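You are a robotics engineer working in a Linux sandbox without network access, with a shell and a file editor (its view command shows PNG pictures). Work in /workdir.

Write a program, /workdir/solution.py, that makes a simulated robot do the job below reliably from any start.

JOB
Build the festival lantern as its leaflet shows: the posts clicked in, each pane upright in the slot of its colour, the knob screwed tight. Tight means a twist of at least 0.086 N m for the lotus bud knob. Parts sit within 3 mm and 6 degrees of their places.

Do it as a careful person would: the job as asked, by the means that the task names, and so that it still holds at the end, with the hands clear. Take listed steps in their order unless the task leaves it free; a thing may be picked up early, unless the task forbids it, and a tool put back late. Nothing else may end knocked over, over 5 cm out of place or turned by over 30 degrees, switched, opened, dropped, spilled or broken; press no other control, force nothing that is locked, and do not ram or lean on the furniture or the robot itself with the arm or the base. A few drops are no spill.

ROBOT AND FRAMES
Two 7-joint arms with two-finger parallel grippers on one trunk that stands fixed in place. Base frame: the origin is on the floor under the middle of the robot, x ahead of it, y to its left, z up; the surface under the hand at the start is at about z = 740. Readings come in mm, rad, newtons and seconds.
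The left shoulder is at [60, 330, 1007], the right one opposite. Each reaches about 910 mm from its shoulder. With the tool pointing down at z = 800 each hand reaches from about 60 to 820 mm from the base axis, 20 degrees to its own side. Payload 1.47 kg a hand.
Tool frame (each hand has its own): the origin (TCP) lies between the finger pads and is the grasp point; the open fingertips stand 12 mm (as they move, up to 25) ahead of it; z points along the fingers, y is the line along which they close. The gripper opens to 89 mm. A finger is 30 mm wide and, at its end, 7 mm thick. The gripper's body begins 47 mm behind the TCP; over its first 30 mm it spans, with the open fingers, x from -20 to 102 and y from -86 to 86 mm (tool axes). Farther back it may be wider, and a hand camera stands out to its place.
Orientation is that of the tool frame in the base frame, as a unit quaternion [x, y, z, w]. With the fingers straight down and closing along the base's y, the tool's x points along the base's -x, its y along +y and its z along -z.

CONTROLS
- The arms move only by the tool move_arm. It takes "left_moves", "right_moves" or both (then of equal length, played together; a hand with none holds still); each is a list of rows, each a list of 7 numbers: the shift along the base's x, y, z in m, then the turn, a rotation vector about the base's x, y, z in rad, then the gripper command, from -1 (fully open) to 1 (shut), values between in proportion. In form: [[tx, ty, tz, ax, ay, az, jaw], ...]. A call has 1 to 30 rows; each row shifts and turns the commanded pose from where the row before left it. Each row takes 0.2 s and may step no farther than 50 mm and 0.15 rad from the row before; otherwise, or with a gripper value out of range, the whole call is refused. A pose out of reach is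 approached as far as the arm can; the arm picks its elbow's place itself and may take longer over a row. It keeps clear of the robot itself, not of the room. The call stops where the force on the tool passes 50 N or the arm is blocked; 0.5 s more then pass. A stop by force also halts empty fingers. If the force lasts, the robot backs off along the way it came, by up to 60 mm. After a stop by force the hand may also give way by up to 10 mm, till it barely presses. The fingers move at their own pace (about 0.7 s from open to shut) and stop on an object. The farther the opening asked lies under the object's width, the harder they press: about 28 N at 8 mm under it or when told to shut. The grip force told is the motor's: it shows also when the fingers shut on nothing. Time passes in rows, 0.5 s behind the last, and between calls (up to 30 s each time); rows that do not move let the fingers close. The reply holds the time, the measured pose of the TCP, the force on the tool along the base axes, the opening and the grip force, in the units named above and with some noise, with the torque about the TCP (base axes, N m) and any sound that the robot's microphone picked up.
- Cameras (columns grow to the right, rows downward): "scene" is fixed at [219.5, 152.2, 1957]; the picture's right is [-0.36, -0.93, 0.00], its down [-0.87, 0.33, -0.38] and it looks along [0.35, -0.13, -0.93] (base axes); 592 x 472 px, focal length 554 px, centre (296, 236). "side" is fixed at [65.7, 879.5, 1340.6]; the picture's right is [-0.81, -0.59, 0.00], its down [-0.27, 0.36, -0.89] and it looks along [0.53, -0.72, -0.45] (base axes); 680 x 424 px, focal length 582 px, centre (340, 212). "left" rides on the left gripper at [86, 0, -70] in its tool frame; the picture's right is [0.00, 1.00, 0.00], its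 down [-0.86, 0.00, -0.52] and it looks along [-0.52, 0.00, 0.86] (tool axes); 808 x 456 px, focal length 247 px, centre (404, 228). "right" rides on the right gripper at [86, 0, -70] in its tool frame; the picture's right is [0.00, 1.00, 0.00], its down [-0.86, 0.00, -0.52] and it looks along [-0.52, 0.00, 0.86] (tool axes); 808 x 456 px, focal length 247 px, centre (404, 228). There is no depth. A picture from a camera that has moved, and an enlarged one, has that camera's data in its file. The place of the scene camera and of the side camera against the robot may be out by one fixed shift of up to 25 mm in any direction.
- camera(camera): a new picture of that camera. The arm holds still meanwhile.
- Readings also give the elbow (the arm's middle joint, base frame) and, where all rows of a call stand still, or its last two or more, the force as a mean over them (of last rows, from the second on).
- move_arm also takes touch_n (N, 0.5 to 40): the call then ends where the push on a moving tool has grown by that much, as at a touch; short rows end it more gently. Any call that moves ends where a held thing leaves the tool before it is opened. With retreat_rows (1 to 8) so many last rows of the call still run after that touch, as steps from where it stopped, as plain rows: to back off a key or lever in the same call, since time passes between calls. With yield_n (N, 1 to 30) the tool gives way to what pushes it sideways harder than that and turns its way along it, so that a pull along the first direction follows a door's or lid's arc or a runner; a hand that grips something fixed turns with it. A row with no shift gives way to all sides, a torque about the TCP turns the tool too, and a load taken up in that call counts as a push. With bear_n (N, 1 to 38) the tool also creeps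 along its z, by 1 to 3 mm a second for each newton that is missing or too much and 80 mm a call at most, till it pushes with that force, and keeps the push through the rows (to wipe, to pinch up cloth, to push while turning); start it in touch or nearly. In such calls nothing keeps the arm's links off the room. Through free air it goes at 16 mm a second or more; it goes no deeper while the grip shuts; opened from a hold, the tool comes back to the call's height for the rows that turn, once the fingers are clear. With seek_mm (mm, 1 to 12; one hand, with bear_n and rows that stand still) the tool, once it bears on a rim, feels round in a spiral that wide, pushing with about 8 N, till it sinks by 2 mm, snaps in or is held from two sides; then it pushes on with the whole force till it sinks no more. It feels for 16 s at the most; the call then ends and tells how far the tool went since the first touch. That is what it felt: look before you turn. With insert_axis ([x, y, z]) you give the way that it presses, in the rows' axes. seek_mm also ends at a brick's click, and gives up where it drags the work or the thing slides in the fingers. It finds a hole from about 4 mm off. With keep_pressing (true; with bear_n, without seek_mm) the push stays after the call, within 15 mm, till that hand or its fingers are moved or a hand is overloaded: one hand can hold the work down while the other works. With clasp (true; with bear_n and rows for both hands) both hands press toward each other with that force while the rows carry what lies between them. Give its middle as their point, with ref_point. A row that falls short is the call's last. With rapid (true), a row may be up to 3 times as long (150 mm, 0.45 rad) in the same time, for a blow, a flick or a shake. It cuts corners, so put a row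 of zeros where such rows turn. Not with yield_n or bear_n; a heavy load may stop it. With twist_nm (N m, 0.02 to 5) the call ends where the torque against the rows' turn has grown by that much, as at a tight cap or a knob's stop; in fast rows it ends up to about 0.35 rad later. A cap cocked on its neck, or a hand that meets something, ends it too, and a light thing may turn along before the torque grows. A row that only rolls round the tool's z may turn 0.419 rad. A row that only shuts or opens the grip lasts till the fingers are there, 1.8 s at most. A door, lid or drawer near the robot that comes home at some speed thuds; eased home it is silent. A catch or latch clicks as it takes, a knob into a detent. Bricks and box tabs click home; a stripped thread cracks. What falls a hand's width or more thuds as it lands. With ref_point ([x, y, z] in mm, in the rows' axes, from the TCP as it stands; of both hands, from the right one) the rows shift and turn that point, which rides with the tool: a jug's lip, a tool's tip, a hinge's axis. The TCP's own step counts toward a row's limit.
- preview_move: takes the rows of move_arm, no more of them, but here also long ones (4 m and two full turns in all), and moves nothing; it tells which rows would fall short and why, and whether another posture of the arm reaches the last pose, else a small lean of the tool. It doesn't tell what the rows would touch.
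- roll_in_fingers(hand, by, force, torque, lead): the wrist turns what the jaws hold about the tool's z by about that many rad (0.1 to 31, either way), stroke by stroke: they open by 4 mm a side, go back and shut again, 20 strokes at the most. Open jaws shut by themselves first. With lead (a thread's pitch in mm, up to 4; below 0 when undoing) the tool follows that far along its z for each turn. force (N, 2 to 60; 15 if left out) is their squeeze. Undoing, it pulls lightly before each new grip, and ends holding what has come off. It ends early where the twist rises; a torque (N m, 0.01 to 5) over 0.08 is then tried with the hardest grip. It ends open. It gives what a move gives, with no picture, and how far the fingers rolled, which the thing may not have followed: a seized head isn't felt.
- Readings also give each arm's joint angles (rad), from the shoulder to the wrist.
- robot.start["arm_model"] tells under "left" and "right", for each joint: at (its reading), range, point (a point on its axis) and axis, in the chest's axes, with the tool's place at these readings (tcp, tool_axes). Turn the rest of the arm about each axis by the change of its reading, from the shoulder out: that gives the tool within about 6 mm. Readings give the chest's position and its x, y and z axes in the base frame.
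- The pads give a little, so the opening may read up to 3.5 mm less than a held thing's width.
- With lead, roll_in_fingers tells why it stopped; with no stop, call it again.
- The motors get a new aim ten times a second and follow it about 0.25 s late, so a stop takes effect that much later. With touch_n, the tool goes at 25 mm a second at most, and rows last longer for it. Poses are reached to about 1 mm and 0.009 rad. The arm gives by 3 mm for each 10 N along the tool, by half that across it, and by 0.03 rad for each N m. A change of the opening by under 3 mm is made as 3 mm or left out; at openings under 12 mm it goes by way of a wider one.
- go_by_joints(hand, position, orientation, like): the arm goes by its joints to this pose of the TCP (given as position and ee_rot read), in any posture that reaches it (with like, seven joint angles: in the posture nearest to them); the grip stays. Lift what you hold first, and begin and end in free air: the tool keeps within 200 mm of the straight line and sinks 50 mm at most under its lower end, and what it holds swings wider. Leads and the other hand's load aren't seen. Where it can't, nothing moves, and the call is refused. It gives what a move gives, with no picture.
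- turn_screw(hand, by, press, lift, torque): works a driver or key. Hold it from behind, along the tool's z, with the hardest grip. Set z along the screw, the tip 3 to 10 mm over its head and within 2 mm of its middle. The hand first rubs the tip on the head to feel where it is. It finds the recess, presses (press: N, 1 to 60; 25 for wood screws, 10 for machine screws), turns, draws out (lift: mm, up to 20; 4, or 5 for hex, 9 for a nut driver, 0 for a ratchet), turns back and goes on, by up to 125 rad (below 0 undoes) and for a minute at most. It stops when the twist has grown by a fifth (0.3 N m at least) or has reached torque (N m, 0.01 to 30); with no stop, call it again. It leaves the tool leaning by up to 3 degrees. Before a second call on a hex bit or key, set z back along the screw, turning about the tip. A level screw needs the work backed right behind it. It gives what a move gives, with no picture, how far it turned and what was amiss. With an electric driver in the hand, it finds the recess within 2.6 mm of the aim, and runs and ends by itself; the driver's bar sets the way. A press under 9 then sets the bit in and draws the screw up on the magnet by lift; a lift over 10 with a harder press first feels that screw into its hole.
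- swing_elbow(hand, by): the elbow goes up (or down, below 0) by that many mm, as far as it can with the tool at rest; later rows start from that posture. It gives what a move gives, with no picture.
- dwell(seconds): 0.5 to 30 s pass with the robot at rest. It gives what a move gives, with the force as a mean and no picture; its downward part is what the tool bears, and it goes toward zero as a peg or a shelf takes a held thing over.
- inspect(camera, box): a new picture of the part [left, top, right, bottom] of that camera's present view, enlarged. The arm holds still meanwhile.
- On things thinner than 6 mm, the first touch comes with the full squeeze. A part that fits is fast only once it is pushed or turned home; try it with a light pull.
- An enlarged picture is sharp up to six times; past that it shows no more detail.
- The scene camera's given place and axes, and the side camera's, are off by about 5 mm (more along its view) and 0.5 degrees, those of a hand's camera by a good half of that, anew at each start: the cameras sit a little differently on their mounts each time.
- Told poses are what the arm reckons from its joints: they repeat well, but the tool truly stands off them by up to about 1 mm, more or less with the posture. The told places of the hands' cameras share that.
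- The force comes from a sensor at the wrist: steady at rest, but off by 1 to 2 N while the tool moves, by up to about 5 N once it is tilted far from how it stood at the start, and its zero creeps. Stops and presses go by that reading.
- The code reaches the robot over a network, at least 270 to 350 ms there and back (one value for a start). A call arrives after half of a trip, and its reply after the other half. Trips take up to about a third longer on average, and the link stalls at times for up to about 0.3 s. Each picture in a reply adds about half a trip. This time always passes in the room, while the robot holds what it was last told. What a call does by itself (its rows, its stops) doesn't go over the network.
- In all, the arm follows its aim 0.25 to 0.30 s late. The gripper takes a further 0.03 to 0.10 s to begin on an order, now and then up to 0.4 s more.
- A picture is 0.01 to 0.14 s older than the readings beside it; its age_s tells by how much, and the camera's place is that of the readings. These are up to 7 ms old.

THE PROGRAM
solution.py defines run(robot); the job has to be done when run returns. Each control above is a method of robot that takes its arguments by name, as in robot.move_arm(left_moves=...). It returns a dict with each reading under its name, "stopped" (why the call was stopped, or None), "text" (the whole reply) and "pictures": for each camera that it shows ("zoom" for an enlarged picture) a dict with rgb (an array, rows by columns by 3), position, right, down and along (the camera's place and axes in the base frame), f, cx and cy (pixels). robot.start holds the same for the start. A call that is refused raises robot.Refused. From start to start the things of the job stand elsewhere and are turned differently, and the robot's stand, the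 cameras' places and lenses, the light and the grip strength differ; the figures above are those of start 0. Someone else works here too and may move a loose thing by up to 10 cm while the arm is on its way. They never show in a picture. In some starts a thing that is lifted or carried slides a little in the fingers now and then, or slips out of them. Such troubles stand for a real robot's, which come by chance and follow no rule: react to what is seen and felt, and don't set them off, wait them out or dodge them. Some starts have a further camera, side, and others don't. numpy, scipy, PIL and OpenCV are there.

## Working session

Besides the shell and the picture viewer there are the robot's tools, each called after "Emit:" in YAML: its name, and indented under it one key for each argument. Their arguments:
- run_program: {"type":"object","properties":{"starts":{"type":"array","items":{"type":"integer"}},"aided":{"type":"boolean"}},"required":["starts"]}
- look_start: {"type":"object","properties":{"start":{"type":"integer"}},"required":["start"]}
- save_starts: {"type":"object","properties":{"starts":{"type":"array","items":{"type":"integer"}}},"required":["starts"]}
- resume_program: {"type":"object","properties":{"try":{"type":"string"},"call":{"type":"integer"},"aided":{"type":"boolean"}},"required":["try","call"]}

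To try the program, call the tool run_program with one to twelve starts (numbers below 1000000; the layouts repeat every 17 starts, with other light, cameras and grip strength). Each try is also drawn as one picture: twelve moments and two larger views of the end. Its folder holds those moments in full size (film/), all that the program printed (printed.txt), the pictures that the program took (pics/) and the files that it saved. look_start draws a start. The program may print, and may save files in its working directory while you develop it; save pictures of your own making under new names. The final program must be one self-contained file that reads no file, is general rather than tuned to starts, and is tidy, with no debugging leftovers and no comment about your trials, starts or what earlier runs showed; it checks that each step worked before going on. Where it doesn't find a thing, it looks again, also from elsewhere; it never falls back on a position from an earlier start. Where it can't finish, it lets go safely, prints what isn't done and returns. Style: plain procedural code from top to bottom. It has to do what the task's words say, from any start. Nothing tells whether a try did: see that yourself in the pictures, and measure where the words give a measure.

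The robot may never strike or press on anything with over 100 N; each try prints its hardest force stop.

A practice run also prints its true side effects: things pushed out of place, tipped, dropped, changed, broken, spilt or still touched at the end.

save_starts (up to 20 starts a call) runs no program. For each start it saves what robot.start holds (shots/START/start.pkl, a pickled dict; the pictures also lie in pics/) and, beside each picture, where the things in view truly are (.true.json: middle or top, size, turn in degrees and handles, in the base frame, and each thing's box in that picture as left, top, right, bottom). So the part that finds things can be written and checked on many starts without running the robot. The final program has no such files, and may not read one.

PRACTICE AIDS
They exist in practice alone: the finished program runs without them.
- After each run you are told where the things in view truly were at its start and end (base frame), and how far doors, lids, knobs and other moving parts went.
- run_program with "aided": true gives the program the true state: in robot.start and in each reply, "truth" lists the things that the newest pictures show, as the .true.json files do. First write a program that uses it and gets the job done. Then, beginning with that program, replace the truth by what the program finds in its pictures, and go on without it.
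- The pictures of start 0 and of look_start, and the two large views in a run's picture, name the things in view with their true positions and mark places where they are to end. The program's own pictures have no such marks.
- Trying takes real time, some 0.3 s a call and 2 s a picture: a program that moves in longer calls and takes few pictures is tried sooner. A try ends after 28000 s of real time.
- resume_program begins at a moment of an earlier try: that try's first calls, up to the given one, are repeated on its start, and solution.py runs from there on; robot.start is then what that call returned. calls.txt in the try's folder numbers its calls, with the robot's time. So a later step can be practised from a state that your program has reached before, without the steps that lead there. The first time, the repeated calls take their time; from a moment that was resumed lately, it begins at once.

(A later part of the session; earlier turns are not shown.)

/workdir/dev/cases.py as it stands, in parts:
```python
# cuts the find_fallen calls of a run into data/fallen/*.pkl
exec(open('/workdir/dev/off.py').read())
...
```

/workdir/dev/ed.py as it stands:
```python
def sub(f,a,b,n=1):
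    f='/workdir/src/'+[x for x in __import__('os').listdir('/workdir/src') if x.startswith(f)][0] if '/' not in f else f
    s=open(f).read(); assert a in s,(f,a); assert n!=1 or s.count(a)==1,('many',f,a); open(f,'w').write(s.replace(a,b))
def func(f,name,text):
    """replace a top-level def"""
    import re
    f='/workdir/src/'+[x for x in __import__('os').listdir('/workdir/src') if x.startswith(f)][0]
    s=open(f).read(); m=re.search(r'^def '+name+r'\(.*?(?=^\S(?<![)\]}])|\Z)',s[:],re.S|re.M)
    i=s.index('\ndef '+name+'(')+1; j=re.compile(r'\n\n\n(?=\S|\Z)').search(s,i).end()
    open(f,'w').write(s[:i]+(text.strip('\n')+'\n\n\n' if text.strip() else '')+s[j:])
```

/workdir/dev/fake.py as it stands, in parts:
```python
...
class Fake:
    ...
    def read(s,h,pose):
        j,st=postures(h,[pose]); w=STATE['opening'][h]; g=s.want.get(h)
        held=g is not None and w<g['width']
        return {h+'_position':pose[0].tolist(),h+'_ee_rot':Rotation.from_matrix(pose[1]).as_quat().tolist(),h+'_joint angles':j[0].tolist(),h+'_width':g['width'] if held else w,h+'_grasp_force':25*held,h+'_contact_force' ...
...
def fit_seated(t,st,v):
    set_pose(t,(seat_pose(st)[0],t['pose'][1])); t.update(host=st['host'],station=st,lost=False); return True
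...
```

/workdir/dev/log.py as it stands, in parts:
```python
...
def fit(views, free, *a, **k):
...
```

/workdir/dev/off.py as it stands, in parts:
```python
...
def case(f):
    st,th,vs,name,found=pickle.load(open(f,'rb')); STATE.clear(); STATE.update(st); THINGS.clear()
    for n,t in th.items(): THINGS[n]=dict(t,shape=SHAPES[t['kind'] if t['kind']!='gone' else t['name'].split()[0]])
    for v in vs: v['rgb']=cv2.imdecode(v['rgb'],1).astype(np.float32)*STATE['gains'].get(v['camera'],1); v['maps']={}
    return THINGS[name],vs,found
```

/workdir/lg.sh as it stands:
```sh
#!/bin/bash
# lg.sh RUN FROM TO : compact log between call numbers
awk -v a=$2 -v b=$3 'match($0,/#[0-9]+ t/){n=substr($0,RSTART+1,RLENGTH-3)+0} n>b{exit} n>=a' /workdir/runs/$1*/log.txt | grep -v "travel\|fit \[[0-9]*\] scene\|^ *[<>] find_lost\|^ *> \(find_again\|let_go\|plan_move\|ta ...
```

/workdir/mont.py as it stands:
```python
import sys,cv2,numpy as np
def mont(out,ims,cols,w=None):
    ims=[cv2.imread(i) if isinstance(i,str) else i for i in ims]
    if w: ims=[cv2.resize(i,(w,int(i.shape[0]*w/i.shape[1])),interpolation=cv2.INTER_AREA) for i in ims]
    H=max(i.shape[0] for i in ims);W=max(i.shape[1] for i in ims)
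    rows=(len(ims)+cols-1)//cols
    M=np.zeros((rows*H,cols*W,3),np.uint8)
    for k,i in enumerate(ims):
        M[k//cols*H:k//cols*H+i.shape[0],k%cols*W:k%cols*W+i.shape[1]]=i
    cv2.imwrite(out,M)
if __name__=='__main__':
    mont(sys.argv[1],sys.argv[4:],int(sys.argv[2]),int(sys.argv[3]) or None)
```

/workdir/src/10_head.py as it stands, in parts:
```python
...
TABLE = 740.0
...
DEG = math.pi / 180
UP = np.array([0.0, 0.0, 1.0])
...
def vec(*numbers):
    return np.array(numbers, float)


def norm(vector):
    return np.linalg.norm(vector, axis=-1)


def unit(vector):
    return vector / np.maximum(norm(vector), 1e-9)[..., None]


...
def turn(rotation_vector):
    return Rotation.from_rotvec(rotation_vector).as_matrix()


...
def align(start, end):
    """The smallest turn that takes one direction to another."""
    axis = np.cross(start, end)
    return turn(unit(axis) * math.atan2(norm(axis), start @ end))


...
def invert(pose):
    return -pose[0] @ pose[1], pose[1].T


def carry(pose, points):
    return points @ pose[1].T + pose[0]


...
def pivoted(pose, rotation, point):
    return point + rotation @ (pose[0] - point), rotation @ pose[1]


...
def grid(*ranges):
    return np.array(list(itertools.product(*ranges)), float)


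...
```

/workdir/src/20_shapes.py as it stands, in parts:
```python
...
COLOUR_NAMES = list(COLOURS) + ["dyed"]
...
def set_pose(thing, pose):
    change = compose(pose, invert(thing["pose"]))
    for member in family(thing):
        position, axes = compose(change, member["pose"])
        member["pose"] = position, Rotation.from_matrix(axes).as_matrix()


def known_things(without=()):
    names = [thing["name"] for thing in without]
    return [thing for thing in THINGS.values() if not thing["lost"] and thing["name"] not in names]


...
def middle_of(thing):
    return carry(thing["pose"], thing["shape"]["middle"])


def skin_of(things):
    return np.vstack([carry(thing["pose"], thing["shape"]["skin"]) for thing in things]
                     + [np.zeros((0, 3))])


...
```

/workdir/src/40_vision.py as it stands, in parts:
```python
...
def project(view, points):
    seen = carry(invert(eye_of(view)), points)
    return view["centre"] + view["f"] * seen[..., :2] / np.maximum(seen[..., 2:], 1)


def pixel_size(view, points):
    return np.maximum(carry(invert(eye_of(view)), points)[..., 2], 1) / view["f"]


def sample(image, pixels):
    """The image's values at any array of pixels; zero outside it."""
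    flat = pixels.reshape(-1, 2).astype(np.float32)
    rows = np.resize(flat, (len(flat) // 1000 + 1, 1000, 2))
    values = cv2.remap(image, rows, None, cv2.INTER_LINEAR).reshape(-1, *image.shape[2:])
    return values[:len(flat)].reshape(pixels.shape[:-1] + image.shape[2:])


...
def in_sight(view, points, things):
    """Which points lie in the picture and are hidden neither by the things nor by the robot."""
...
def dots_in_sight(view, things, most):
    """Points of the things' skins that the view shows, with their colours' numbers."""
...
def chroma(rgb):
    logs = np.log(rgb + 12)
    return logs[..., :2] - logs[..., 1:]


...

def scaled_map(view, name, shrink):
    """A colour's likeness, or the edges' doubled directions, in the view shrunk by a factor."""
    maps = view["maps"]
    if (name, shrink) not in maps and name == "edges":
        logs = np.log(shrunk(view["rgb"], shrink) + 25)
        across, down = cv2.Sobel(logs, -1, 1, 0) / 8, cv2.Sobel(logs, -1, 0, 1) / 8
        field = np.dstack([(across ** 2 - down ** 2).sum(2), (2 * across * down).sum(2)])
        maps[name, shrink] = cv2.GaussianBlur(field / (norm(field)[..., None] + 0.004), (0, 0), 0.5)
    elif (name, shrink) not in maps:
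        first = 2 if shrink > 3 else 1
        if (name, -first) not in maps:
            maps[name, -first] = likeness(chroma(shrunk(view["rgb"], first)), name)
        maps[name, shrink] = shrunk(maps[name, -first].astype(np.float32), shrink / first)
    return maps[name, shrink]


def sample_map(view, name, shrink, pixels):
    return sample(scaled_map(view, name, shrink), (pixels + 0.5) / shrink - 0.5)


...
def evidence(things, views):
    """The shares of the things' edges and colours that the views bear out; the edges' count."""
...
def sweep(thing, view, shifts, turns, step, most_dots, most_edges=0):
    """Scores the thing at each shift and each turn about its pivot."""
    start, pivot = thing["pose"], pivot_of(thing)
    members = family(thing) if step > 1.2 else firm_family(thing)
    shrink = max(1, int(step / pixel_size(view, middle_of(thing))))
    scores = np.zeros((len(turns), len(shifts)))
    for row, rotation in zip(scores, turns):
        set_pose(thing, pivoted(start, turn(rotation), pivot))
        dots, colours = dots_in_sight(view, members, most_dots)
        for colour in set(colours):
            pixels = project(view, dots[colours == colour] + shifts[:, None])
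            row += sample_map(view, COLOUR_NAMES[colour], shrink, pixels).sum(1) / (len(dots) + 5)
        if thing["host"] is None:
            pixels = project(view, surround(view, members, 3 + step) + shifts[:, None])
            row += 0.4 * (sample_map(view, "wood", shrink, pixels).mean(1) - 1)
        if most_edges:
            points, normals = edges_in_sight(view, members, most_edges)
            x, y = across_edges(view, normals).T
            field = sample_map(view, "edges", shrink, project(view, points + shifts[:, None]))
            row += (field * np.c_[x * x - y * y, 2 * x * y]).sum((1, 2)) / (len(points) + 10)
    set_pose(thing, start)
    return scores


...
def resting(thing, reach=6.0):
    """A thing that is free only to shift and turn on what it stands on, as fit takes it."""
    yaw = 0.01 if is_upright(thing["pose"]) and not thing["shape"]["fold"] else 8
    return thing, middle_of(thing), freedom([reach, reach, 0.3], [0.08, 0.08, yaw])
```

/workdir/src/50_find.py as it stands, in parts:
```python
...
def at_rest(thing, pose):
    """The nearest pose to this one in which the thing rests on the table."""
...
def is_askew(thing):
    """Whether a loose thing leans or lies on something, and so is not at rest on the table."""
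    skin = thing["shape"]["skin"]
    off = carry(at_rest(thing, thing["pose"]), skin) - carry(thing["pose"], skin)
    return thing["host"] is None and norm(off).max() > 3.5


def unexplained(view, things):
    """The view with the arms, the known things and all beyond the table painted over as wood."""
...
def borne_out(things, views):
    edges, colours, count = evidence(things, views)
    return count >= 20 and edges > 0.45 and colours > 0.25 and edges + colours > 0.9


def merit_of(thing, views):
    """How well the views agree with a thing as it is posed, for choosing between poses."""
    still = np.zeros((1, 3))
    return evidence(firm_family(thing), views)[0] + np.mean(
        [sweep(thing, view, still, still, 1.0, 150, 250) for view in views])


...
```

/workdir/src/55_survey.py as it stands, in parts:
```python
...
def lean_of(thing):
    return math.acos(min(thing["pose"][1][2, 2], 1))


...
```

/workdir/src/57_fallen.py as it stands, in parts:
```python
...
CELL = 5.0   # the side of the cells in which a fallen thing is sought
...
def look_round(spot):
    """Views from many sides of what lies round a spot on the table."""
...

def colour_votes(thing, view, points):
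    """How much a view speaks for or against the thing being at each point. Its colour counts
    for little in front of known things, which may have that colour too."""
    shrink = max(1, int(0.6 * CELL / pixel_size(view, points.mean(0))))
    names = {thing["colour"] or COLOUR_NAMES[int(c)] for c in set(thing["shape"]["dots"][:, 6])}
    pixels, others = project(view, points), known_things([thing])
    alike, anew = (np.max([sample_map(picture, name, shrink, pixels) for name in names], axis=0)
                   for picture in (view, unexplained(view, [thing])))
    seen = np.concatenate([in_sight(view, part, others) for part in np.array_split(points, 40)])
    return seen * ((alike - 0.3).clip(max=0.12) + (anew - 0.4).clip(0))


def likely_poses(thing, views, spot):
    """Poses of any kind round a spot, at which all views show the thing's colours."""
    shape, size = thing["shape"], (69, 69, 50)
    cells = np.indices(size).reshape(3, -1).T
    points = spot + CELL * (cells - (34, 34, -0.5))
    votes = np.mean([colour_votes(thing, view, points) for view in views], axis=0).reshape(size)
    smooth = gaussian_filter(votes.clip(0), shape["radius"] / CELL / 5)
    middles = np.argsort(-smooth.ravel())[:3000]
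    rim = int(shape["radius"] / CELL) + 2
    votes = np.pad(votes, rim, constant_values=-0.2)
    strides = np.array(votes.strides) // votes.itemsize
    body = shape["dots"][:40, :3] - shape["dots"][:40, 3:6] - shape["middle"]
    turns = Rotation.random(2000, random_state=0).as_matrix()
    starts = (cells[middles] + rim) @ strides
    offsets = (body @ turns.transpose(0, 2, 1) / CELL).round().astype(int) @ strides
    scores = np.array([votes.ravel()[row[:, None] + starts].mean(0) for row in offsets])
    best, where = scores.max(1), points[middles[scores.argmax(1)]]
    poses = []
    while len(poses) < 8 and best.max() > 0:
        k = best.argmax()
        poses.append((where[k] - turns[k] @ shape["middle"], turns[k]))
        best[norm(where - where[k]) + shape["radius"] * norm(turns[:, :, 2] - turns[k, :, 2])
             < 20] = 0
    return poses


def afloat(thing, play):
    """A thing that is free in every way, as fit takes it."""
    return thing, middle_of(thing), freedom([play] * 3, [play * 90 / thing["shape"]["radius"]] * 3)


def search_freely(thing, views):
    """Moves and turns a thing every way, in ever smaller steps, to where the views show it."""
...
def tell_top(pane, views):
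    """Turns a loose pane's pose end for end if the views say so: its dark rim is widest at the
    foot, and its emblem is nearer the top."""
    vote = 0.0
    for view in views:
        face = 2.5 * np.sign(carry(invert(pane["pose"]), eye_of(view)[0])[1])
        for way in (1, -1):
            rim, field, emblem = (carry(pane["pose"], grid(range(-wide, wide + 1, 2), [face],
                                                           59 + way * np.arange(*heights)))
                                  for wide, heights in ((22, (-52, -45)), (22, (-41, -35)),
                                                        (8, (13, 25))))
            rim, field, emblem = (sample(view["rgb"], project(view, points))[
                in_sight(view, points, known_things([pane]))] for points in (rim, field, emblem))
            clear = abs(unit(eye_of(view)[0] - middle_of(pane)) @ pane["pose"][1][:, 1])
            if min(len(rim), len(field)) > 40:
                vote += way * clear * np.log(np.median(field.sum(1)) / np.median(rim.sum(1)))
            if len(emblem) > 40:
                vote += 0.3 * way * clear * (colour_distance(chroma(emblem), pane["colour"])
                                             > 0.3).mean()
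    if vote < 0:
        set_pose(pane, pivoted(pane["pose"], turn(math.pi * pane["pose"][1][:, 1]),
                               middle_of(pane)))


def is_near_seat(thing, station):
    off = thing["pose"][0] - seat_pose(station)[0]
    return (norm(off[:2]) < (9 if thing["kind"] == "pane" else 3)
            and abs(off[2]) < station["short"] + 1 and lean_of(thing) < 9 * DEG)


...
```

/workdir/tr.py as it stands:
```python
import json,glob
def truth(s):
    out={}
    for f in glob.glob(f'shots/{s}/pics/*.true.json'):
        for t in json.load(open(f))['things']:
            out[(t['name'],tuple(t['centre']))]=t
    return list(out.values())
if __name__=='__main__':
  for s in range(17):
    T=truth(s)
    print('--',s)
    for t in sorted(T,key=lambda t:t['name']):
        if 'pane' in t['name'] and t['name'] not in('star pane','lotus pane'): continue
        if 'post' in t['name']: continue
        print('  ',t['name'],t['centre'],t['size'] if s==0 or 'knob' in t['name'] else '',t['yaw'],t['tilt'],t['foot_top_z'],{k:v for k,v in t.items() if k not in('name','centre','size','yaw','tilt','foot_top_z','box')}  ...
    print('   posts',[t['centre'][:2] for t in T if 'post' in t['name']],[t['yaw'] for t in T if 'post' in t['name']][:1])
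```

View /workdir/v/b.png

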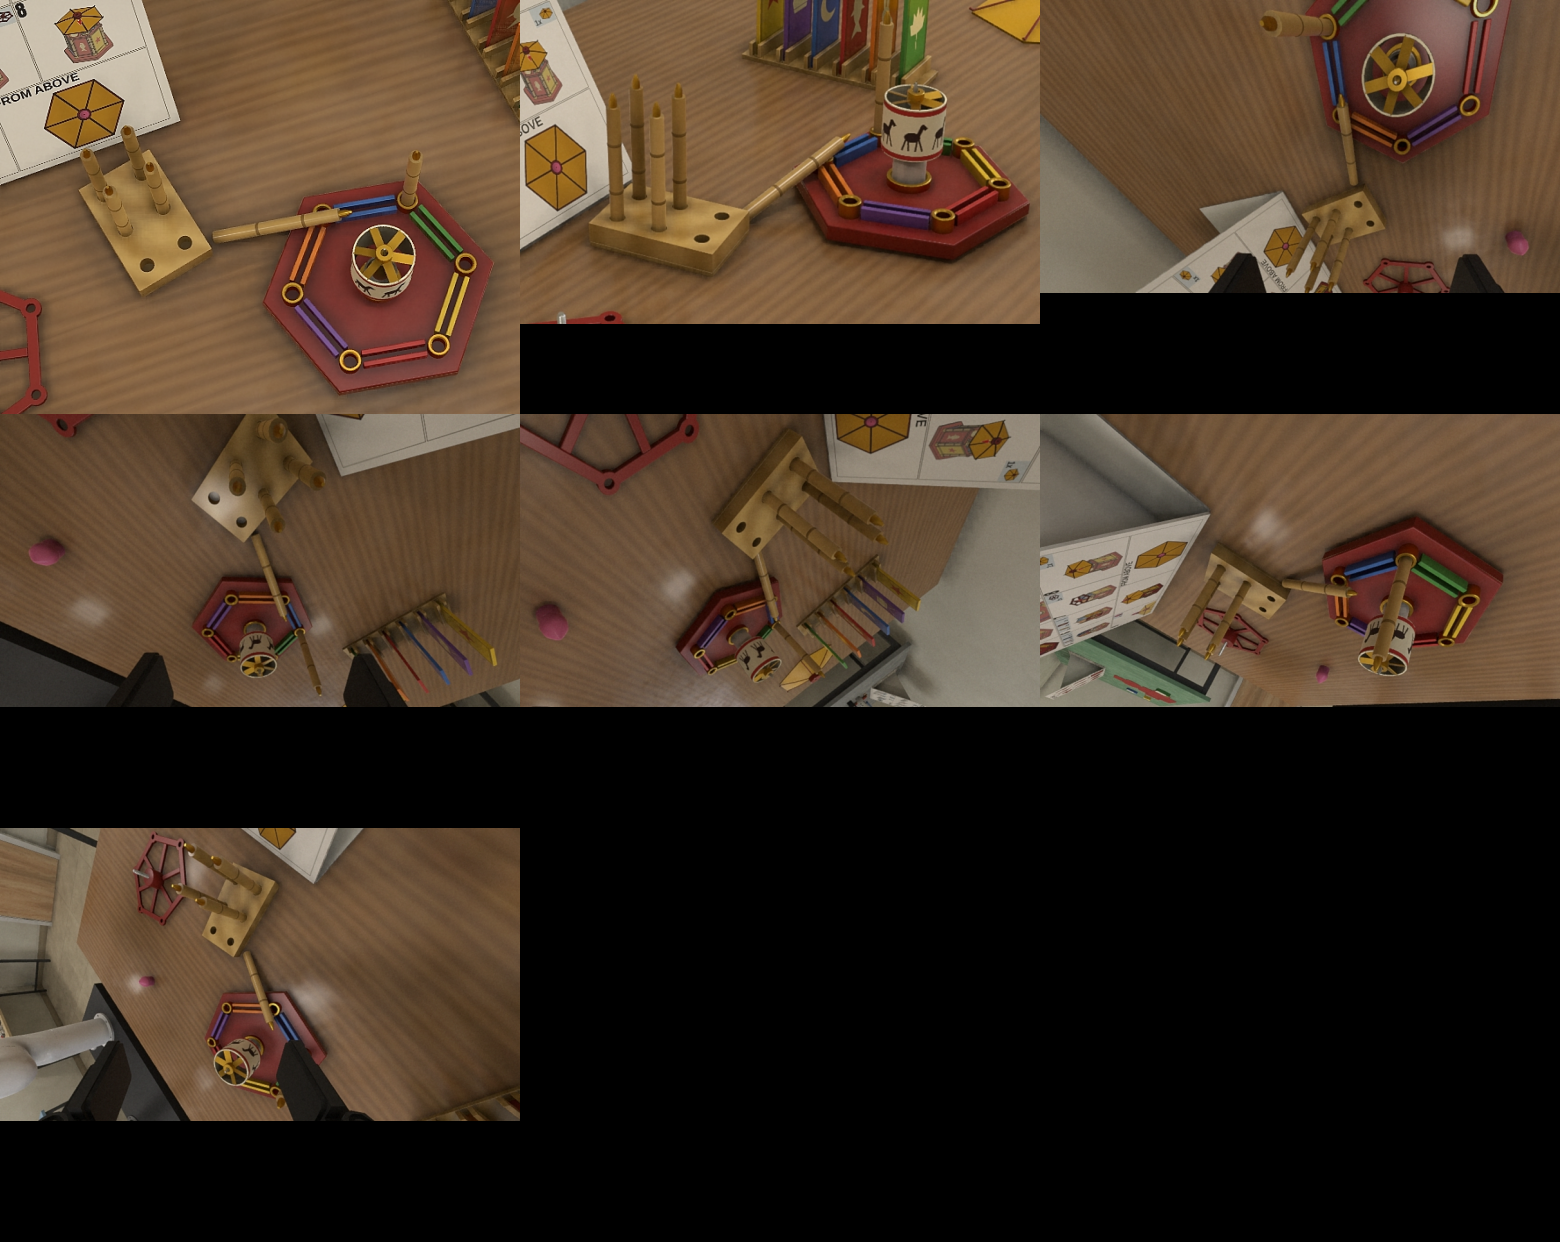

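```bash
cd /workdir && sed -n '/^def behind/,/^def passes_balls/p; /^def colour_distance/,/^def shrunk/p; /^def fit(/,/^def resting/p' src/40_vision.py; sed -n '/^def draw_base/,/^def draw_shapes/p' src/20_shapes.py | cut -c1-130
```

```text
def behind(solids, pose, points, eye):
    """Which points are hidden from the eye by convex solids that stand at the pose."""
    points, eye = carry(invert(pose), points), carry(invert(pose), eye)
    at_point = (solids[..., :3] @ points.T + solids[..., 3:] + 0.3).astype(np.float32)
    at_eye = (solids[..., :3] @ eye + solids[..., 3] + 0.3).astype(np.float32)[..., None]
    crossing = at_point / (at_point - at_eye + 1e-6)
    enters = np.where(at_point > 0, np.where(at_eye > 0, 2, crossing), 0).max(1)
    leaves = np.where(at_eye > 0, crossing, 1).min(1)
    return (enters < leaves).any(0)


def passes_balls(balls, points, eye):
def colour_distance(tints, name):
    if name == "dyed":
        return np.min([colour_distance(tints, colour) for colour in PANE_ORDER], axis=0)
    dull, strong = np.reshape(COLOURS[name], (2, 2)).astype(np.float32)
    share = np.clip((tints - dull) @ (strong - dull) / norm(strong - dull) ** 2, 0, 1)
    return norm(tints - dull - share[..., None] * (strong - dull))


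def likeness(tints, name):
    """From 0 to 1, how much these tints are of this colour rather than of the table's."""
    own, wood = (1 / (1 + (colour_distance(tints, n) / 0.12) ** 2) for n in (name, "wood"))
    if name == "wood":
        return own
    foreign = np.clip(1 - 2.5 * wood, 0, 1)
    return 0.8 * own ** 2 / (own ** 2 + wood ** 2 + 0.05) + 0.2 * foreign


def shrunk(image, factor):
def fit(views, free, reaches=(2.5, 1.5, 1.0, 0.7, 0.7)):
    """Fits things to the edges in the views by robust least squares.

    free lists (thing, pivot, freedom); each thing's riders go with it. Each view may be a little
    off as well, the first hand's least. Gives the covariance of the things' poses."""
    weights = [weight for _, _, weight in free]
    for view in views:
        shift, angle = (0.8, 0.15) if view["camera"] in HANDS else (2.0, 0.1)
        if view["camera"] == views[0]["camera"] in HANDS:
            shift, angle = 0.1, 0.03
        weights.append(freedom([shift] * 3, [angle] * 3))
        view["error"] = ORIGIN
    prior = np.zeros((6 * len(weights), 6 * len(weights)))
    for k, weight in enumerate(weights):
        prior[6 * k:6 * k + 6, 6 * k:6 * k + 6] = weight
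    pivots = [carry(invert(thing["pose"]), pivot) for thing, pivot, _ in free]
    moved = np.zeros(len(prior))
    for reach in reaches:
        matrix, pull = prior.copy(), -prior @ moved
        for (v, view), (k, (thing, _, _)) in itertools.product(enumerate(views), enumerate(free)):
            points, normals = edges_in_sight(view, firm_family(thing), 500)
            if len(points) < 8:
                continue
            offsets, seen = edge_offsets(view, points, normals, reach)
            eye, size = eye_of(view), pixel_size(view, points)
            rows = np.zeros((len(points), len(weights), 6))
            rows[:, k] = np.c_[normals, np.cross(points - carry(thing["pose"], pivots[k]), normals)]
            rows[:, len(free) + v] = -np.c_[normals @ eye[1],
                                            np.cross(points - eye[0], normals) @ eye[1]]
            rows = rows.reshape(len(points), -1)
            trust = seen / (1 + (offsets / np.maximum(0.5 * reach, 0.5 * size)) ** 2)
            trust *= min(0.5, 60 / len(points)) / (0.2 ** 2 + (0.4 * size) ** 2)
            matrix += rows.T * trust @ rows
            pull += rows.T @ (trust * offsets)
        step = np.linalg.solve(matrix, pull)
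        moved += step
        changes = [(change[:3], turn(change[3:])) for change in step.reshape(-1, 6)]
        for (thing, _, _), pivot, (shift, rotation) in zip(free, pivots, changes):
            pose = pivoted(thing["pose"], rotation, carry(thing["pose"], pivot))
            set_pose(thing, shifted(pose, shift))
        for view, change in zip(views, changes[len(free):]):
            view["error"] = compose(view["error"], change)
    return np.linalg.inv(matrix)[:6 * len(free), :6 * len(free)]


def resting(thing, reach=6.0):
def draw_base():
    shape = new_shape("base", 6)
    add_prism(shape, ring_of(107.6, PLATE), ring_of(107.6, 4), "lacquer")
    add_round(shape, [(19.8, PLATE), (19.8, 25.6)], "gold", rings=[1])
    add_ring(shape, 16.2, 25.6)
    for k, corner in enumerate(ring_of(POST_RING, 0)):
        add_round(shape, [(9.6, PLATE), (9.6, 31.6)], "gold", corner[:2], [1])
        add_ring(shape, 7.0, 31.6, corner[:2])
        for near, far in ((-7.4, -3.1), (3.1, 7.4)):
            add_box(shape, (SLOT_RING + near, SLOT_RING + far), (-29.5, 29.5), (PLATE, 29.8),
                    "dyed", (60 * k + 30) * DEG, [0, 2])


def draw_small_parts():
    shape = new_shape("lamp", 0)
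    add_round(shape, [(15, 0), (15, 32), (12, 34)], "white", rings=[0, 1])
    add_round(shape, [(9, 34), (10, 42), (6.5, 52), (3, 58)], "flame", rings=[0])
    add_round(shape, [(2.5, 58), (2.5, 94), (0.6, 100)], "white")
    add_round(shape, [(6, 80), (6, 82)], "white", rings=[1])
    shape = new_shape("drum", 0)
    add_round(shape, [(27, 0), (27, 5.5)], "red", rings=[0, 1])
    add_round(shape, [(27, 5.5), (27, 44.5)], "paper", rings=[1])
    add_round(shape, [(27, 44.5), (27, 48.8)], "red")
    add_round(shape, [(27, 48.8), (27, 50)], "gold", rings=[1])
    add_round(shape, [(7, 50), (7, 56)], "gold", rings=[1])
    add_ring(shape, 3, 56)
    shape = new_shape("post", 0)
    add_round(shape, [(6, 0), (6, 124)], "bamboo", rings=[0, 1])
    add_round(shape, [(3.3, 124), (3.3, 130), (0.9, 136)], "gold", rings=[2])
    for z in (43.5, 46.5, 88.5, 91.5):
        add_ring(shape, 6.1, z)
    add_box(new_shape("pane", 2), (-29.5, 29.5), (-2.5, 2.5), (0, 118), "dyed")
    shape = new_shape("knob", 0)
    add_round(shape, [(12, -0.4), (12, 12.6)], "pink", rings=[0, 1])
    add_round(shape, [(12, 12.6), (13.3, 18.4), (12.2, 26.1), (7.4, 33.1), (1.2, 39.1)], "pink")
    add_ring(shape, 3, 0)


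def draw_top():
    shape = new_shape("frame", 6)
    add_round(shape, [(16, 0), (16, 32)], "lacquer", rings=[1])
    add_round(shape, [(3, 32), (3, 64)], "white", rings=[0, 1])
    for k, corner in enumerate(ring_of(POST_RING, 0)):
        add_round(shape, [(9.5, 0), (9.5, 6)], "lacquer", corner[:2], [1])
        add_ring(shape, 4.3, 6, corner[:2])
        add_box(shape, (64.3, 74.3), (-32, 32), (0, 6), "lacquer", (60 * k + 30) * DEG, [0, 2])
        add_box(shape, (16, 64.3), (-4, 4), (0, 6), "lacquer", (60 * k + 30) * DEG, [1, 3])
    shape = new_shape("roof", 6)
    eaves, crown = ring_of(104, 3), ring_of(18, 29)
    add_solid(shape, np.r_[eaves - 3 * UP, eaves, crown], "silk")
    add_round(shape, [(18, 28), (18, 44)], "lacquer", rings=[1])
    add_ring(shape, 4, 44)
    for k in range(6):
        add_line(shape, eaves[k - 1], eaves[k])
        for aside in (-1.5, 1.5):
            shift = spin(60 * k * DEG) @ vec(0, aside, 1.5)
            add_line(shape, crown[k] + shift, eaves[k] + shift)


def draw_holders():
    add_box(new_shape("block", 2), (-58, 58), (-38, 38), (0, 22), "bamboo")
    shape = new_shape("rack", 2)
    add_box(shape, (-35, 35), (-105, 105), (0, 6), "bamboo")
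    for y in grid(span(87.5, 17.5)[::2], (-5.6, 5.6)).sum(1):
        add_box(shape, (-35, 35), (y - 2.2, y + 2.2), (6, 22), "bamboo", sides=[1, 3])
    board = np.array([[0, -212, 4], [0, 212, 4], [159, 212, 256], [159, -212, 256]], float)
    add_prism(new_shape("leaflet", 1), board, board + vec(3, 0, -2), "white")


def draw_shapes():
```

```bash
cd /workdir && cat > /tmp/e.py <<'EOF'
exec(open('/workdir/dev/ed.py').read())
sub('40','''    shrink = max(1, int(step / pixel_size(view, middle_of(thing))))
''','''    shrink = shrink_for(view, middle_of(thing), step)
''')
sub('40','''def scaled_map(view, name, shrink):''','''def shrink_for(view, point, step):
    """By what factor a view is shrunk so that a pixel at the point is about a step wide."""
    return int(np.clip(step / pixel_size(view, point), 1, min(view["rgb"].shape[:2]) / 4))


def scaled_map(view, name, shrink):''')
func('57','colour_votes','''
def buried(points, things):
    """Which points lie well inside the table or one of the things."""
    inside = points[:, 2] < TABLE - 2
    for thing in things:
        near = np.flatnonzero(norm(points - middle_of(thing)) < thing["shape"]["radius"])
        local = carry(invert(thing["pose"]), points[near])
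        for planes in thing["shape"]["solids"]:
            inside[near] |= (local @ planes[:, :3].T + planes[:, 3]).max(1) < -1.5
    return inside


def colour_votes(thing, view, points):
    """How much a view speaks for or against the thing being at each point. Its colour counts
    for little in front of known things that have that colour too."""
    shrink = shrink_for(view, points.mean(0), 0.6 * CELL)
    names = {thing["colour"] or COLOUR_NAMES[int(c)] for c in set(thing["shape"]["dots"][:, 6])}

    def likeness_at(picture, places):
        return np.max([sample_map(picture, name, shrink, project(view, places)) for name in names], 0)

    others = known_things([thing])
    unlike = [other for other in others if other["kind"] != "leaflet" and np.mean(
        np.r_[0, likeness_at(view, dots_in_sight(view, [other], 100)[0])] > 0.4) < 0.3]
    alike, anew = likeness_at(view, points), likeness_at(unexplained(view, [thing, *unlike]), points)
    seen = np.concatenate([in_sight(view, part, others) for part in np.array_split(points, 40)])
    return seen * ((alike - 0.3).clip(max=0.12) + (anew - 0.4).clip(0))
''')
sub('57','''    votes = np.mean([colour_votes(thing, view, points) for view in views], axis=0).reshape(size)
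''','''    votes = np.mean([colour_votes(thing, view, points) for view in views], axis=0)
    votes = np.where(buried(points, known_things([thing])), -0.3, votes).reshape(size)
''')
func('57','find_fallen','''
def fit_freely(thing, views, pose, near):
    """Fits a thing from a pose, free in every way and then at rest, with the things near it.
    Gives (merit, share of edges seen, pose) for each fit that is possible and borne out."""
    fits, others = [], known_things([thing])
    skins, steady = cKDTree(skin_of(others)), [resting(other, 0.3) for other in near]
    set_pose(thing, pose)
    search_freely(thing, views)
    for at_ease in (False, True):
        if at_ease and norm(middle_of(thing) - carry(at_rest(thing, thing["pose"]),
                                                     thing["shape"]["middle"])) > 10:
            break
        if at_ease:
            set_pose(thing, at_rest(thing, thing["pose"]))
        fit(views, [resting(thing) if at_ease else afloat(thing, 4)] + steady)
        skin = skin_of([thing])
        if (skins.query(skin)[0] < 3).mean() < 0.65 and buried(skin, others).mean() < 0.2 \\
                and borne_out([thing], views):
            fits.append((merit_of(thing, views) + 0.02 * at_ease, evidence([thing], views)[0],
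                         thing["pose"]))
    return fits


def end_for_end(thing):
    return pivoted(thing["pose"], turn(math.pi * thing["pose"][1][:, 1]), middle_of(thing))


def find_fallen(thing):
    """Looks for a part round where it was last known, however it has come to lie."""
    start, spot = thing["pose"], vec(*middle_of(thing)[:2], TABLE)
    views = look_round(spot)
    stations = [station for station in thing["stations"] if station["host"]]
    near = [other for other in known_things([thing]) if other["host"] is None and not is_askew(other)
            and other["kind"] != "leaflet" and norm(other["pose"][0] - spot) < 300]
    fit(views, [resting(other) for other in near])
    fits = [found for pose in [start, *map(seat_pose, stations), *likely_poses(thing, views, spot)]
            for found in fit_freely(thing, views, pose, near)]
    for flipped in (False, True) if fits else ():
        set_pose(thing, max(fits, key=lambda found: found[0])[2])
        fits += fit_freely(thing, views, end_for_end(thing) if flipped else thing["pose"], near)
    _, edges, pose = max(fits, key=lambda found: found[0], default=(0, 0, start))
    thing["lost"] = edges < 0.66
    set_pose(thing, start if thing["lost"] else pose)
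    if thing["lost"]:
        return False
    if thing["kind"] == "pane":
        tell_top(thing, views)
    pose = thing["pose"]
    if not any(is_near_seat(thing, station) and fit_seated(thing, station, views)
               for station in stations):
        set_pose(thing, pose)
        thing.update(lost=False, failures=[])
        if not is_askew(thing):
            set_pose(thing, at_rest(thing, pose))
    return True
''')
sub('57','''        set_pose(pane, pivoted(pane["pose"], turn(math.pi * pane["pose"][1][:, 1]),
                               middle_of(pane)))
''','''        set_pose(pane, end_for_end(pane))
''')
EOF
python3 /tmp/e.py; cat > dev/t9.py <<'EOF'
# find_fallen on the saved cases
exec(open('/workdir/dev/off.py').read())
import re
_ff=fit_freely
def fit_freely(t,v,p,n):
    r=_ff(t,v,p,n); ALL.extend(r); return r
fs=sorted(glob.glob('data/fallen/'+sys.argv[1]+'*.pkl')); k,n=map(int,sys.argv[2].split('/'))
for f in fs[k::n]:
    t,vs,found=case(f); ALL=[]; look_round=lambda s: vs; t0=time.time()
    ok=find_fallen(t); m=middle_of(t); tr=re.findall(r"\[([-\d., ]+)\] yaw (\S+) tilt (\d+)",found.split('TRUTH')[-1])
    tr=min([(norm(vec(*eval(a))-m),a,c) for a,b,c in tr],default=(0,'','')); ALL.sort(key=lambda r:-r[0])
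    rivals=[r for r in ALL if norm(r[2][0]-ALL[0][2][0])>8][:1]
    print(os.path.basename(f)[:-4],t['name'],ok,m.round(),f'tilt {lean_of(t)/DEG:.0f}',t['host'],'askew' if is_askew(t) else '',f'| off {tr[0]:.1f} tilt {tr[2]} |',*[f'{r[0]:.2f}/{r[1]:.2f}' for r in ALL[:1]+rivals],f'{time.time()-t0:.0f}s',flush=True)
EOF
(timeout 570 python3 dev/t9.py 026 0/2 > /tmp/a.txt 2>&1 & timeout 570 python3 dev/t9.py 026 1/2 > /tmp/b.txt 2>&1; wait); sort /tmp/a.txt /tmp/b.txt | cut -c1-170
```

```text
026_start0_215 post 1 False [597.  63. 915.] tilt 0 None askew | off 147.9 tilt 71 | 0.99/0.63 0.92/0.55 39s
026_start0_346 post 1 True [432. 575. 746.] tilt 90 None  | off 0.0 tilt  | 1.68/0.93 1.45/0.83 22s
026_start0_56 knob True [298. 237. 753.] tilt 86 None  | off 0.0 tilt  | 1.65/0.74 1.32/0.65 41s
026_start12_205 post 2 True [611. 204. 813.] tilt 1 block  | off 0.0 tilt  | 1.58/0.83 1.40/0.74 51s
026_start12_363 post 3 True [671.  27. 746.] tilt 90 None  | off 0.9 tilt 90 | 1.80/0.88 1.64/0.82 51s
026_start12_518 pane 5 True [ 652. -200.  805.] tilt 1 rack  | off 0.0 tilt  | 1.99/0.94 1.96/0.93 70s
026_start12_653 pane 3 True [631.  92. 781.] tilt 78 None askew | off 1.6 tilt 78 | 2.03/0.92 2.02/0.92 53s
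026_start12_775 pane 6 True [ 653. -198.  803.] tilt 41 None askew | off 2.1 tilt 41 | 2.04/0.88 2.01/0.88 54s
026_start12_81 drum True [ 882. -172.  768.] tilt 0 None  | off 1.5 tilt 0 | 1.75/0.79 1.53/0.74 51s
026_start3_166 drum True [ 841. -275.  768.] tilt 0 None  | off 1.9 tilt 0 | 1.68/0.73 1.54/0.70 54s
026_start3_396 drum True [494. 525. 769.] tilt 180 None askew | off 0.0 tilt  | 1.44/0.69 1.38/0.66 14s
026_start3_54 knob True [562.  50. 759.] tilt 0 None  | off 0.0 tilt  | 1.54/0.82 1.34/0.67 51s
026_start7_161 lamp True [804.   8. 790.] tilt 0 None  | off 0.9 tilt 0 | 1.95/0.85 1.13/0.47 65s
026_start7_303 post 2 False [596. -22. 989.] tilt 0 None askew | off 302.3 tilt 90 | 0.92/0.64 0.86/0.57 50s
026_start7_533 post 5 True [793. 239. 762.] tilt 108 None askew | off 331.1 tilt 90 | 1.56/0.80 1.44/0.76 45s
026_start7_56 knob True [510. 300. 753.] tilt 86 None  | off 0.0 tilt  | 1.91/0.84 1.55/0.67 46s
026_start7_684 pane 4 True [688. -52. 742.] tilt 90 None  | off 1.5 tilt 90 | 2.33/0.90 2.32/0.90 73s
026_start7_803 pane 1 True [ 603. -153.  805.] tilt 41 None askew | off 0.5 tilt 41 | 2.01/0.85 2.00/0.85 58s
026_start7_977 pane 5 True [ 638. -179.  765.] tilt 90 None askew | off 0.8 tilt 90 | 2.03/0.85 2.00/0.83 43s
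```

```bash
cd /workdir && cat > /tmp/d.py <<'EOF'
exec(open('/workdir/dev/off.py').read())
t,vs,found=case('data/fallen/026_start0_215.pkl')
spot=vec(*middle_of(t)[:2],TABLE)
near=[o for o in known_things([t]) if o['host'] is None and o['kind']!='leaflet' and norm(o['pose'][0]-spot)<300]
fit(vs,[resting(o) for o in near])
z=unit(vec(-.28,-.9,.33)); ax=align(UP,z); true=(vec(588,47,768)-ax@t['shape']['middle'],ax)
for p in likely_poses(t,vs,spot):
    print((p[0]+p[1]@t['shape']['middle']).round(),p[1][:,2],end=' -> '); r=fit_freely(t,vs,p,near); print(middle_of(t).round(),t['pose'][1][:,2],[(round(a,2),round(b,2)) for a,b,c in r])
r=fit_freely(t,vs,true,near); print('true',middle_of(t).round(),t['pose'][1][:,2],[(round(a,2),round(b,2)) for a,b,c in r])
ax=carry(t['pose'],np.outer(np.linspace(5,130,40),UP))
for v in vs: print(v['camera'],colour_votes(t,v,ax)[::3].round(1))
print(chroma(sample(vs[0]['rgb'],project(vs[0],ax)))[::6].T)
EOF
python3 /tmp/d.py | sed 's/np.float64//g'
```

```text
[477. -72. 778.] [-0.84  0.54 -0.11] -> [471. -75. 770.] [-0.76  0.65 -0.08] [((0.84), (0.54))]
[482. -77. 778.] [ 0.78 -0.63  0.04] -> [472. -79. 765.] [ 0.72 -0.68 -0.14] []
[477. -77. 772.] [-0.76  0.65  0.09] -> [477. -83. 756.] [-0.68  0.68  0.27] []
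[462. -57. 772.] [ 0.67 -0.73  0.13] -> [445. -56. 764.] [ 0.74 -0.62  0.25] []
[462. -62. 778.] [-0.74  0.67  0.05] -> [456. -66. 766.] [-0.78  0.62 -0.1 ] [((0.8), (0.55))]
[462. -52. 778.] [ 0.54 -0.84 -0.06] -> [463. -69. 770.] [ 0.64 -0.74 -0.19] [((0.81), (0.56))]
[457. -52. 778.] [-0.6   0.8   0.04] -> [452. -65. 767.] [-0.6   0.79  0.14] []
[472. -67. 782.] [ 0.75 -0.57  0.34] -> [459. -65. 768.] [ 0.73 -0.58  0.37] []
true [590.  46. 767.] [-0.26 -0.91  0.33] [((1.62), (0.91))]
scene [0.1 0.2 0.2 0.2 0.2 0.2 0.3 0.3 0.2 0.3 0.3 0.3 0.3 0.4]
side [-0.  -0.1 -0.1 -0.1 -0.  -0.1 -0.1 -0.1 -0.1  0.1  0.1 -0.1 -0.1 -0. ]
left [0.3 0.3 0.3 0.3 0.2 0.2 0.2 0.2 0.1 0.1 0.2 0.1 0.3 0.5]
left [ 0.1  0.2  0.2  0.2  0.2  0.2  0.1  0.1  0.1  0.1  0.   0.  -0.   0.3]
left [ 0.  -0.1 -0.1 -0.  -0.  -0.   0.   0.1  0.1  0.1  0.2  0.2  0.2  0.1]
right [0.3 0.3 0.3 0.3 0.2 0.2 0.2 0.2 0.2 0.2 0.2 0.2 0.3 0.4]
right [0.1 0.1 0.2 0.1 0.2 0.1 0.1 0.2 0.2 0.2 0.2 0.2 0.2 0.4]
[[0.16 0.16 0.25 0.17 0.19 0.19 0.2 ]
 [0.29 0.33 0.51 0.38 0.39 0.43 0.45]]
```

```bash
cd /workdir && cat > /tmp/e.py <<'EOF'
exec(open('/workdir/dev/ed.py').read())
func('57','likely_poses','''
def unlike_ones(poses, scores, apart, most):
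    """The best poses, leaving out those whose ends are near those of a better one."""
    ends, scores, kept = np.array([[p[0], p[0] + 100 * p[1][:, 2]] for p in poses]), scores.copy(), []
    while len(kept) < most and scores.max() > -9:
        kept.append(poses[scores.argmax()])
        scores[norm(ends - ends[scores.argmax()]).sum(1) < apart] = -9
    return kept


def likely_poses(thing, views, spot):
    """Poses of any kind round a spot, at which the views show the thing's colours and edges."""
    shape, size = thing["shape"], (69, 69, 50)
    cells = np.indices(size).reshape(3, -1).T
    points = spot + CELL * (cells - (34, 34, -0.5))
    votes = np.mean([colour_votes(thing, view, points) for view in views], axis=0)
    votes = np.where(buried(points, known_things([thing])), -0.3, votes).reshape(size)
    smooth = gaussian_filter(votes.clip(0), shape["radius"] / CELL / 5)
    middles = np.argsort(-smooth.ravel())[:6000]
    rim = int(shape["radius"] / CELL) + 2
    votes = np.pad(votes, rim, constant_values=-0.2).astype(np.float32)
    strides = np.array(votes.strides) // votes.itemsize
    body = shape["dots"][:40, :3] - shape["dots"][:40, 3:6] - shape["middle"]
    turns = Rotation.random(2000, random_state=0).as_matrix()
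    starts = (cells[middles] + rim) @ strides
    offsets = (body @ turns.transpose(0, 2, 1) / CELL).round().astype(int) @ strides
    scores = np.array([votes.ravel()[row[:, None] + starts].mean(0) for row in offsets])
    poses = [(points[middle] - turns[k] @ shape["middle"], turns[k])
             for middle, k in zip(middles, scores.argmax(0))]
    poses, merits = unlike_ones(poses, scores.max(0), 25, 150), []
    for pose in poses:
        set_pose(thing, pose)
        merits.append(sum(sweep(thing, view, 3 * grid(*[(-1, 0, 1)] * 3), [0 * UP], 4, 40, 80)
                          for view in views).max())
    return unlike_ones(poses, np.array(merits), 50, 6)
''')
sub('57','(anew - 0.4).clip(0))','(anew - 0.4).clip(0, 0.25))')
sub('57','''    Gives (merit, share of edges seen, pose) for each fit that is possible and borne out."""''','''    Gives (merit, pose) for each fit that is possible and borne out."""''')
sub('57','''            fits.append((merit_of(thing, views) + 0.02 * at_ease, evidence([thing], views)[0],
                         thing["pose"]))''','''            fits.append((merit_of(thing, views) + 0.02 * at_ease, thing["pose"]))''')
sub('57','key=lambda found: found[0])[2])','key=lambda found: found[0])[1])')
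sub('57','''    _, edges, pose = max(fits, key=lambda found: found[0], default=(0, 0, start))
    thing["lost"] = edges < 0.66''','''    merit, pose = max(fits, key=lambda found: found[0], default=(0, start))
    thing["lost"] = merit < 1.2''')
EOF
python3 /tmp/e.py; sed -i 's/r\[2\]\[0\]-ALL\[0\]\[2\]\[0\]/r[1][0]-ALL[0][1][0]/; s#{r\[0\]:.2f}/{r\[1\]:.2f}#{r[0]:.2f}#' dev/t9.py; sed -i 's/\[(round(a,2),round(b,2)) for a,b,c in r\]/[round(a,2) for a,b in r]/g; /^ax=carry/,$d' /tmp/d.py; time python3 /tmp/d.py | sed 's/np.float64//g'
```

```text
[582.   3. 772.] [ 0.2   0.98 -0.06] -> [579.   5. 776.] [ 0.23  0.96 -0.17] [(1.07)]
[587.  33. 772.] [-0.28 -0.88  0.38] -> [590.  47. 767.] [-0.26 -0.91  0.33] [(1.61)]
[612. 128. 762.] [-0.28 -0.95 -0.13] -> [617. 133. 757.] [-0.33 -0.92 -0.21] []
[622. 143. 768.] [0.37 0.9  0.25] -> [619. 140. 761.] [0.32 0.93 0.18] []
[622. 148. 772.] [-0.31 -0.86 -0.41] -> [618. 131. 763.] [-0.31 -0.8  -0.52] []
[642. 173. 768.] [ 0.69  0.72 -0.02] -> [652. 172. 746.] [ 0.83  0.56 -0.  ] []
true [589.  47. 767.] [-0.26 -0.91  0.33] [(1.62)]
real	0m15.932s
user	0m22.656s
sys	0m0.276s
```

```bash
cd /workdir && W=150 ./lg.sh 026_start12 1040 1082 | sed 's/ T \[[^]]*\]//; s/stopped in row.*//' | grep -v "fit .* base\|^#.* [lr]1 " | cut -c1-150 | head -60
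```

```text
fit [1049, 1050] left knob [517.8 -4. 953.3] yaw 41.0 z [0.9 0.3] moved [-0.1 0.1 -0.4] 0.3deg ev 0.94 0.58 278
< look_at_joint True 
> enter knob @roof 0.00 [0. 0. 0.] [-0.6 0.4 -0.5]
< enter True 
> lower knob @roof
#1051 t2134 l8 T3 [517.7 -5.1 971.4] F [-0.9 1.1 -0.4] w 25.9 22.0 STOP2 the force on the tool changed 
< lower True 
< insert True 
fit [1051, 1052, 1053] left knob [517.8 -3.9 941.1] yaw 41.0 z [0.6 -0.1] moved [-0.4 0.6 -1.2] 0.5deg ev 0.93 0.61 441
fit [1054, 1055, 1056] left knob [510.4 1.8 944.4] yaw 42.2 z [23. -17.6] moved [-0.1 0.3 1.8] 7.8deg ev 0.72 0.70 219
< look_at_joint True 
< join True 
< put True (6s)
> screw knob @roof
#1055 t2142 roll_in_fingers l0 {'by': 0.8, 'force': 15, 'torque': 0.13, 'lead': 1.0} [517.6 -4.9 971.3] F [-0.4 0.4 -0.4] w 38.5 0.0 fi
> check_seat knob @roof
> fit_seated knob @roof [view:left view:right]
fit [1057, 1058] left knob [518.9 -3.1 936.6] yaw -4.8 z [-1.2 -1.3] moved [0.8 0.8 0.6] 2.2deg ev 0.65 0.69 356
fit [1059, 1060] left knob [518.8 -2.3 940.4] yaw -4.6 z [0.7 -1.9] moved [-0.2 1.1 2.4] 2.1deg ev 0.87 0.77 330
fit [1061, 1062] left knob [519.1 -3.1 941. ] yaw -4.7 z [-0.1 -0.4] moved [-0.1 0.5 0.7] 0.6deg ev 0.91 0.75 327
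fit [1063, 1064] left knob [519.1 -3.3 941.1] yaw -4.7 z [-0.4 0.2] moved [0. -0. -0.9] 0.5deg ev 0.94 0.76 326
< fit_seated True 
< check_seat True 
#1060 t2210 roll_in_fingers l0 {'by': 20, 'force': 15, 'torque': 0.13, 'lead': 1.0} [518.5 -2.9 968.1] F [-0.8 0.7 -0.4] w 38.5 0.1 fi
> check_seat knob @roof
> fit_seated knob @roof [view:left view:right]
fit [1065, 1066] left knob [519.9 -4.6 937.5] yaw -4.7 z [0.3 -0.1] moved [0.8 -1.5 1.5] 0.2deg ev 0.89 0.63 378
fit [1067, 1068] left knob [520. -4.9 938.4] yaw -4.7 z [-1.5 2.2] moved [0.3 -1.2 0.3] 2.6deg ev 0.92 0.65 373
fit [1069, 1070] left knob [519.8 -4.6 938.7] yaw -4.7 z [-1.2 1.7] moved [0.1 -0.8 -1.4] 2.0deg ev 0.93 0.64 375
fit [1071, 1072] left knob [519.1 -3.9 939.9] yaw -4.7 z [0.8 0.3] moved [-0.6 -0.2 -2.3] 0.9deg ev 0.83 0.60 376
< fit_seated True 
< check_seat True 
#1065 t2274 roll_in_fingers l0 {'by': 20, 'force': 15, 'torque': 0.13, 'lead': 1.0} [517.9 -3.5 964.8] F [-0.6 0.6 -0.3] w 38.5 0.0 fin
> check_seat knob @roof
> fit_seated knob @roof [view:left view:right]
fit [1073, 1074] left knob [520. -4.3 935.6] yaw -4.7 z [-1.2 1.2] moved [0.5 -0.7 -0.4] 1.6deg ev 0.96 0.66 269
fit [1075, 1076] left knob [519.9 -4.1 935.8] yaw -4.1 z [-1.2 1. ] moved [0. -0.5 -2.1] 1.4deg ev 0.93 0.65 292
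fit [1077, 1078] left knob [519.8 -4. 936.8] yaw -4.1 z [-0.4 1. ] moved [-0.3 -0.1 -3. ] 1.0deg ev 0.78 0.63 319
fit [1079, 1080] left knob [519. -3.5 941.7] yaw -4.1 z [-1. -1.5] moved [-1. 0.2 -0.4] 1.7deg ev 0.61 0.52 314
< fit_seated True 
< check_seat True 
#1072 t2314 roll_in_fingers l0 {'by': 20, 'force': 15, 'torque': 0.13, 'lead': 1.0} [517.1 -3.2 964.8] F [-0.6 0.7 -0.5] w 38.5 0.0 th
> check_seat knob @roof
> fit_seated knob @roof [view:left view:right]
fit [1081, 1082] left knob [518.5 -3.1 934.9] yaw -4.7 z [-1.4 1.7] moved [-1.2 0.5 -1. ] 2.1deg ev 0.98 0.69 318
fit [1083, 1084] left knob [518.4 -3. 935. ] yaw -4.5 z [-1.3 1.6] moved [-0. -0.5 -2.9] 2.0deg ev 0.98 0.69 318
fit [1085, 1086] left knob [519.1 -3.7 938.6] yaw -4.4 z [-0.4 1.9] moved [0.7 -1.3 -1.2] 2.0deg ev 0.50 0.57 373
fit [1087, 1088] left knob [518.9 -3.5 941.4] yaw -4.4 z [0.9 1.7] moved [0.4 -1.1 -0.4] 1.9deg ev 0.54 0.53 375
< fit_seated True 
< check_seat True 
< screw True (3s)
> release knob @roof left
#1077 t2320 l2 [517.4 -3.1 1028.9] F [-0.4 1. -0.7] w 41.0 0.0 
> check_seat knob @roof
> fit_seated knob @roof [view:left view:right]
fit [1089, 1090] left knob [518.6 -3.4 935.9] yaw -4.7 z [-0.8 1.3] moved [0.1 -0.9 -0.1] 1.5deg ev 0.96 0.78 280
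fit [1091, 1092] left knob [518.3 -3.1 936.3] yaw -4.7 z [0.3 0.2] moved [-0.2 -0.5 -2.1] 0.3deg ev 0.95 0.78 280
fit [1093, 1094] left knob [518.8 -3.7 939.5] yaw -4.6 z [2.1 -1.4] moved [0.3 -1.1 -1. ] 2.5deg ev 0.77 0.71 334
fit [1095, 1096] left knob [519.5 -4.2 941.1] yaw -4.6 z [1.5 -1.1] moved [1. -1.7 -1.1] 1.7deg ev 0.56 0.68 330
< fit_seated True 
```

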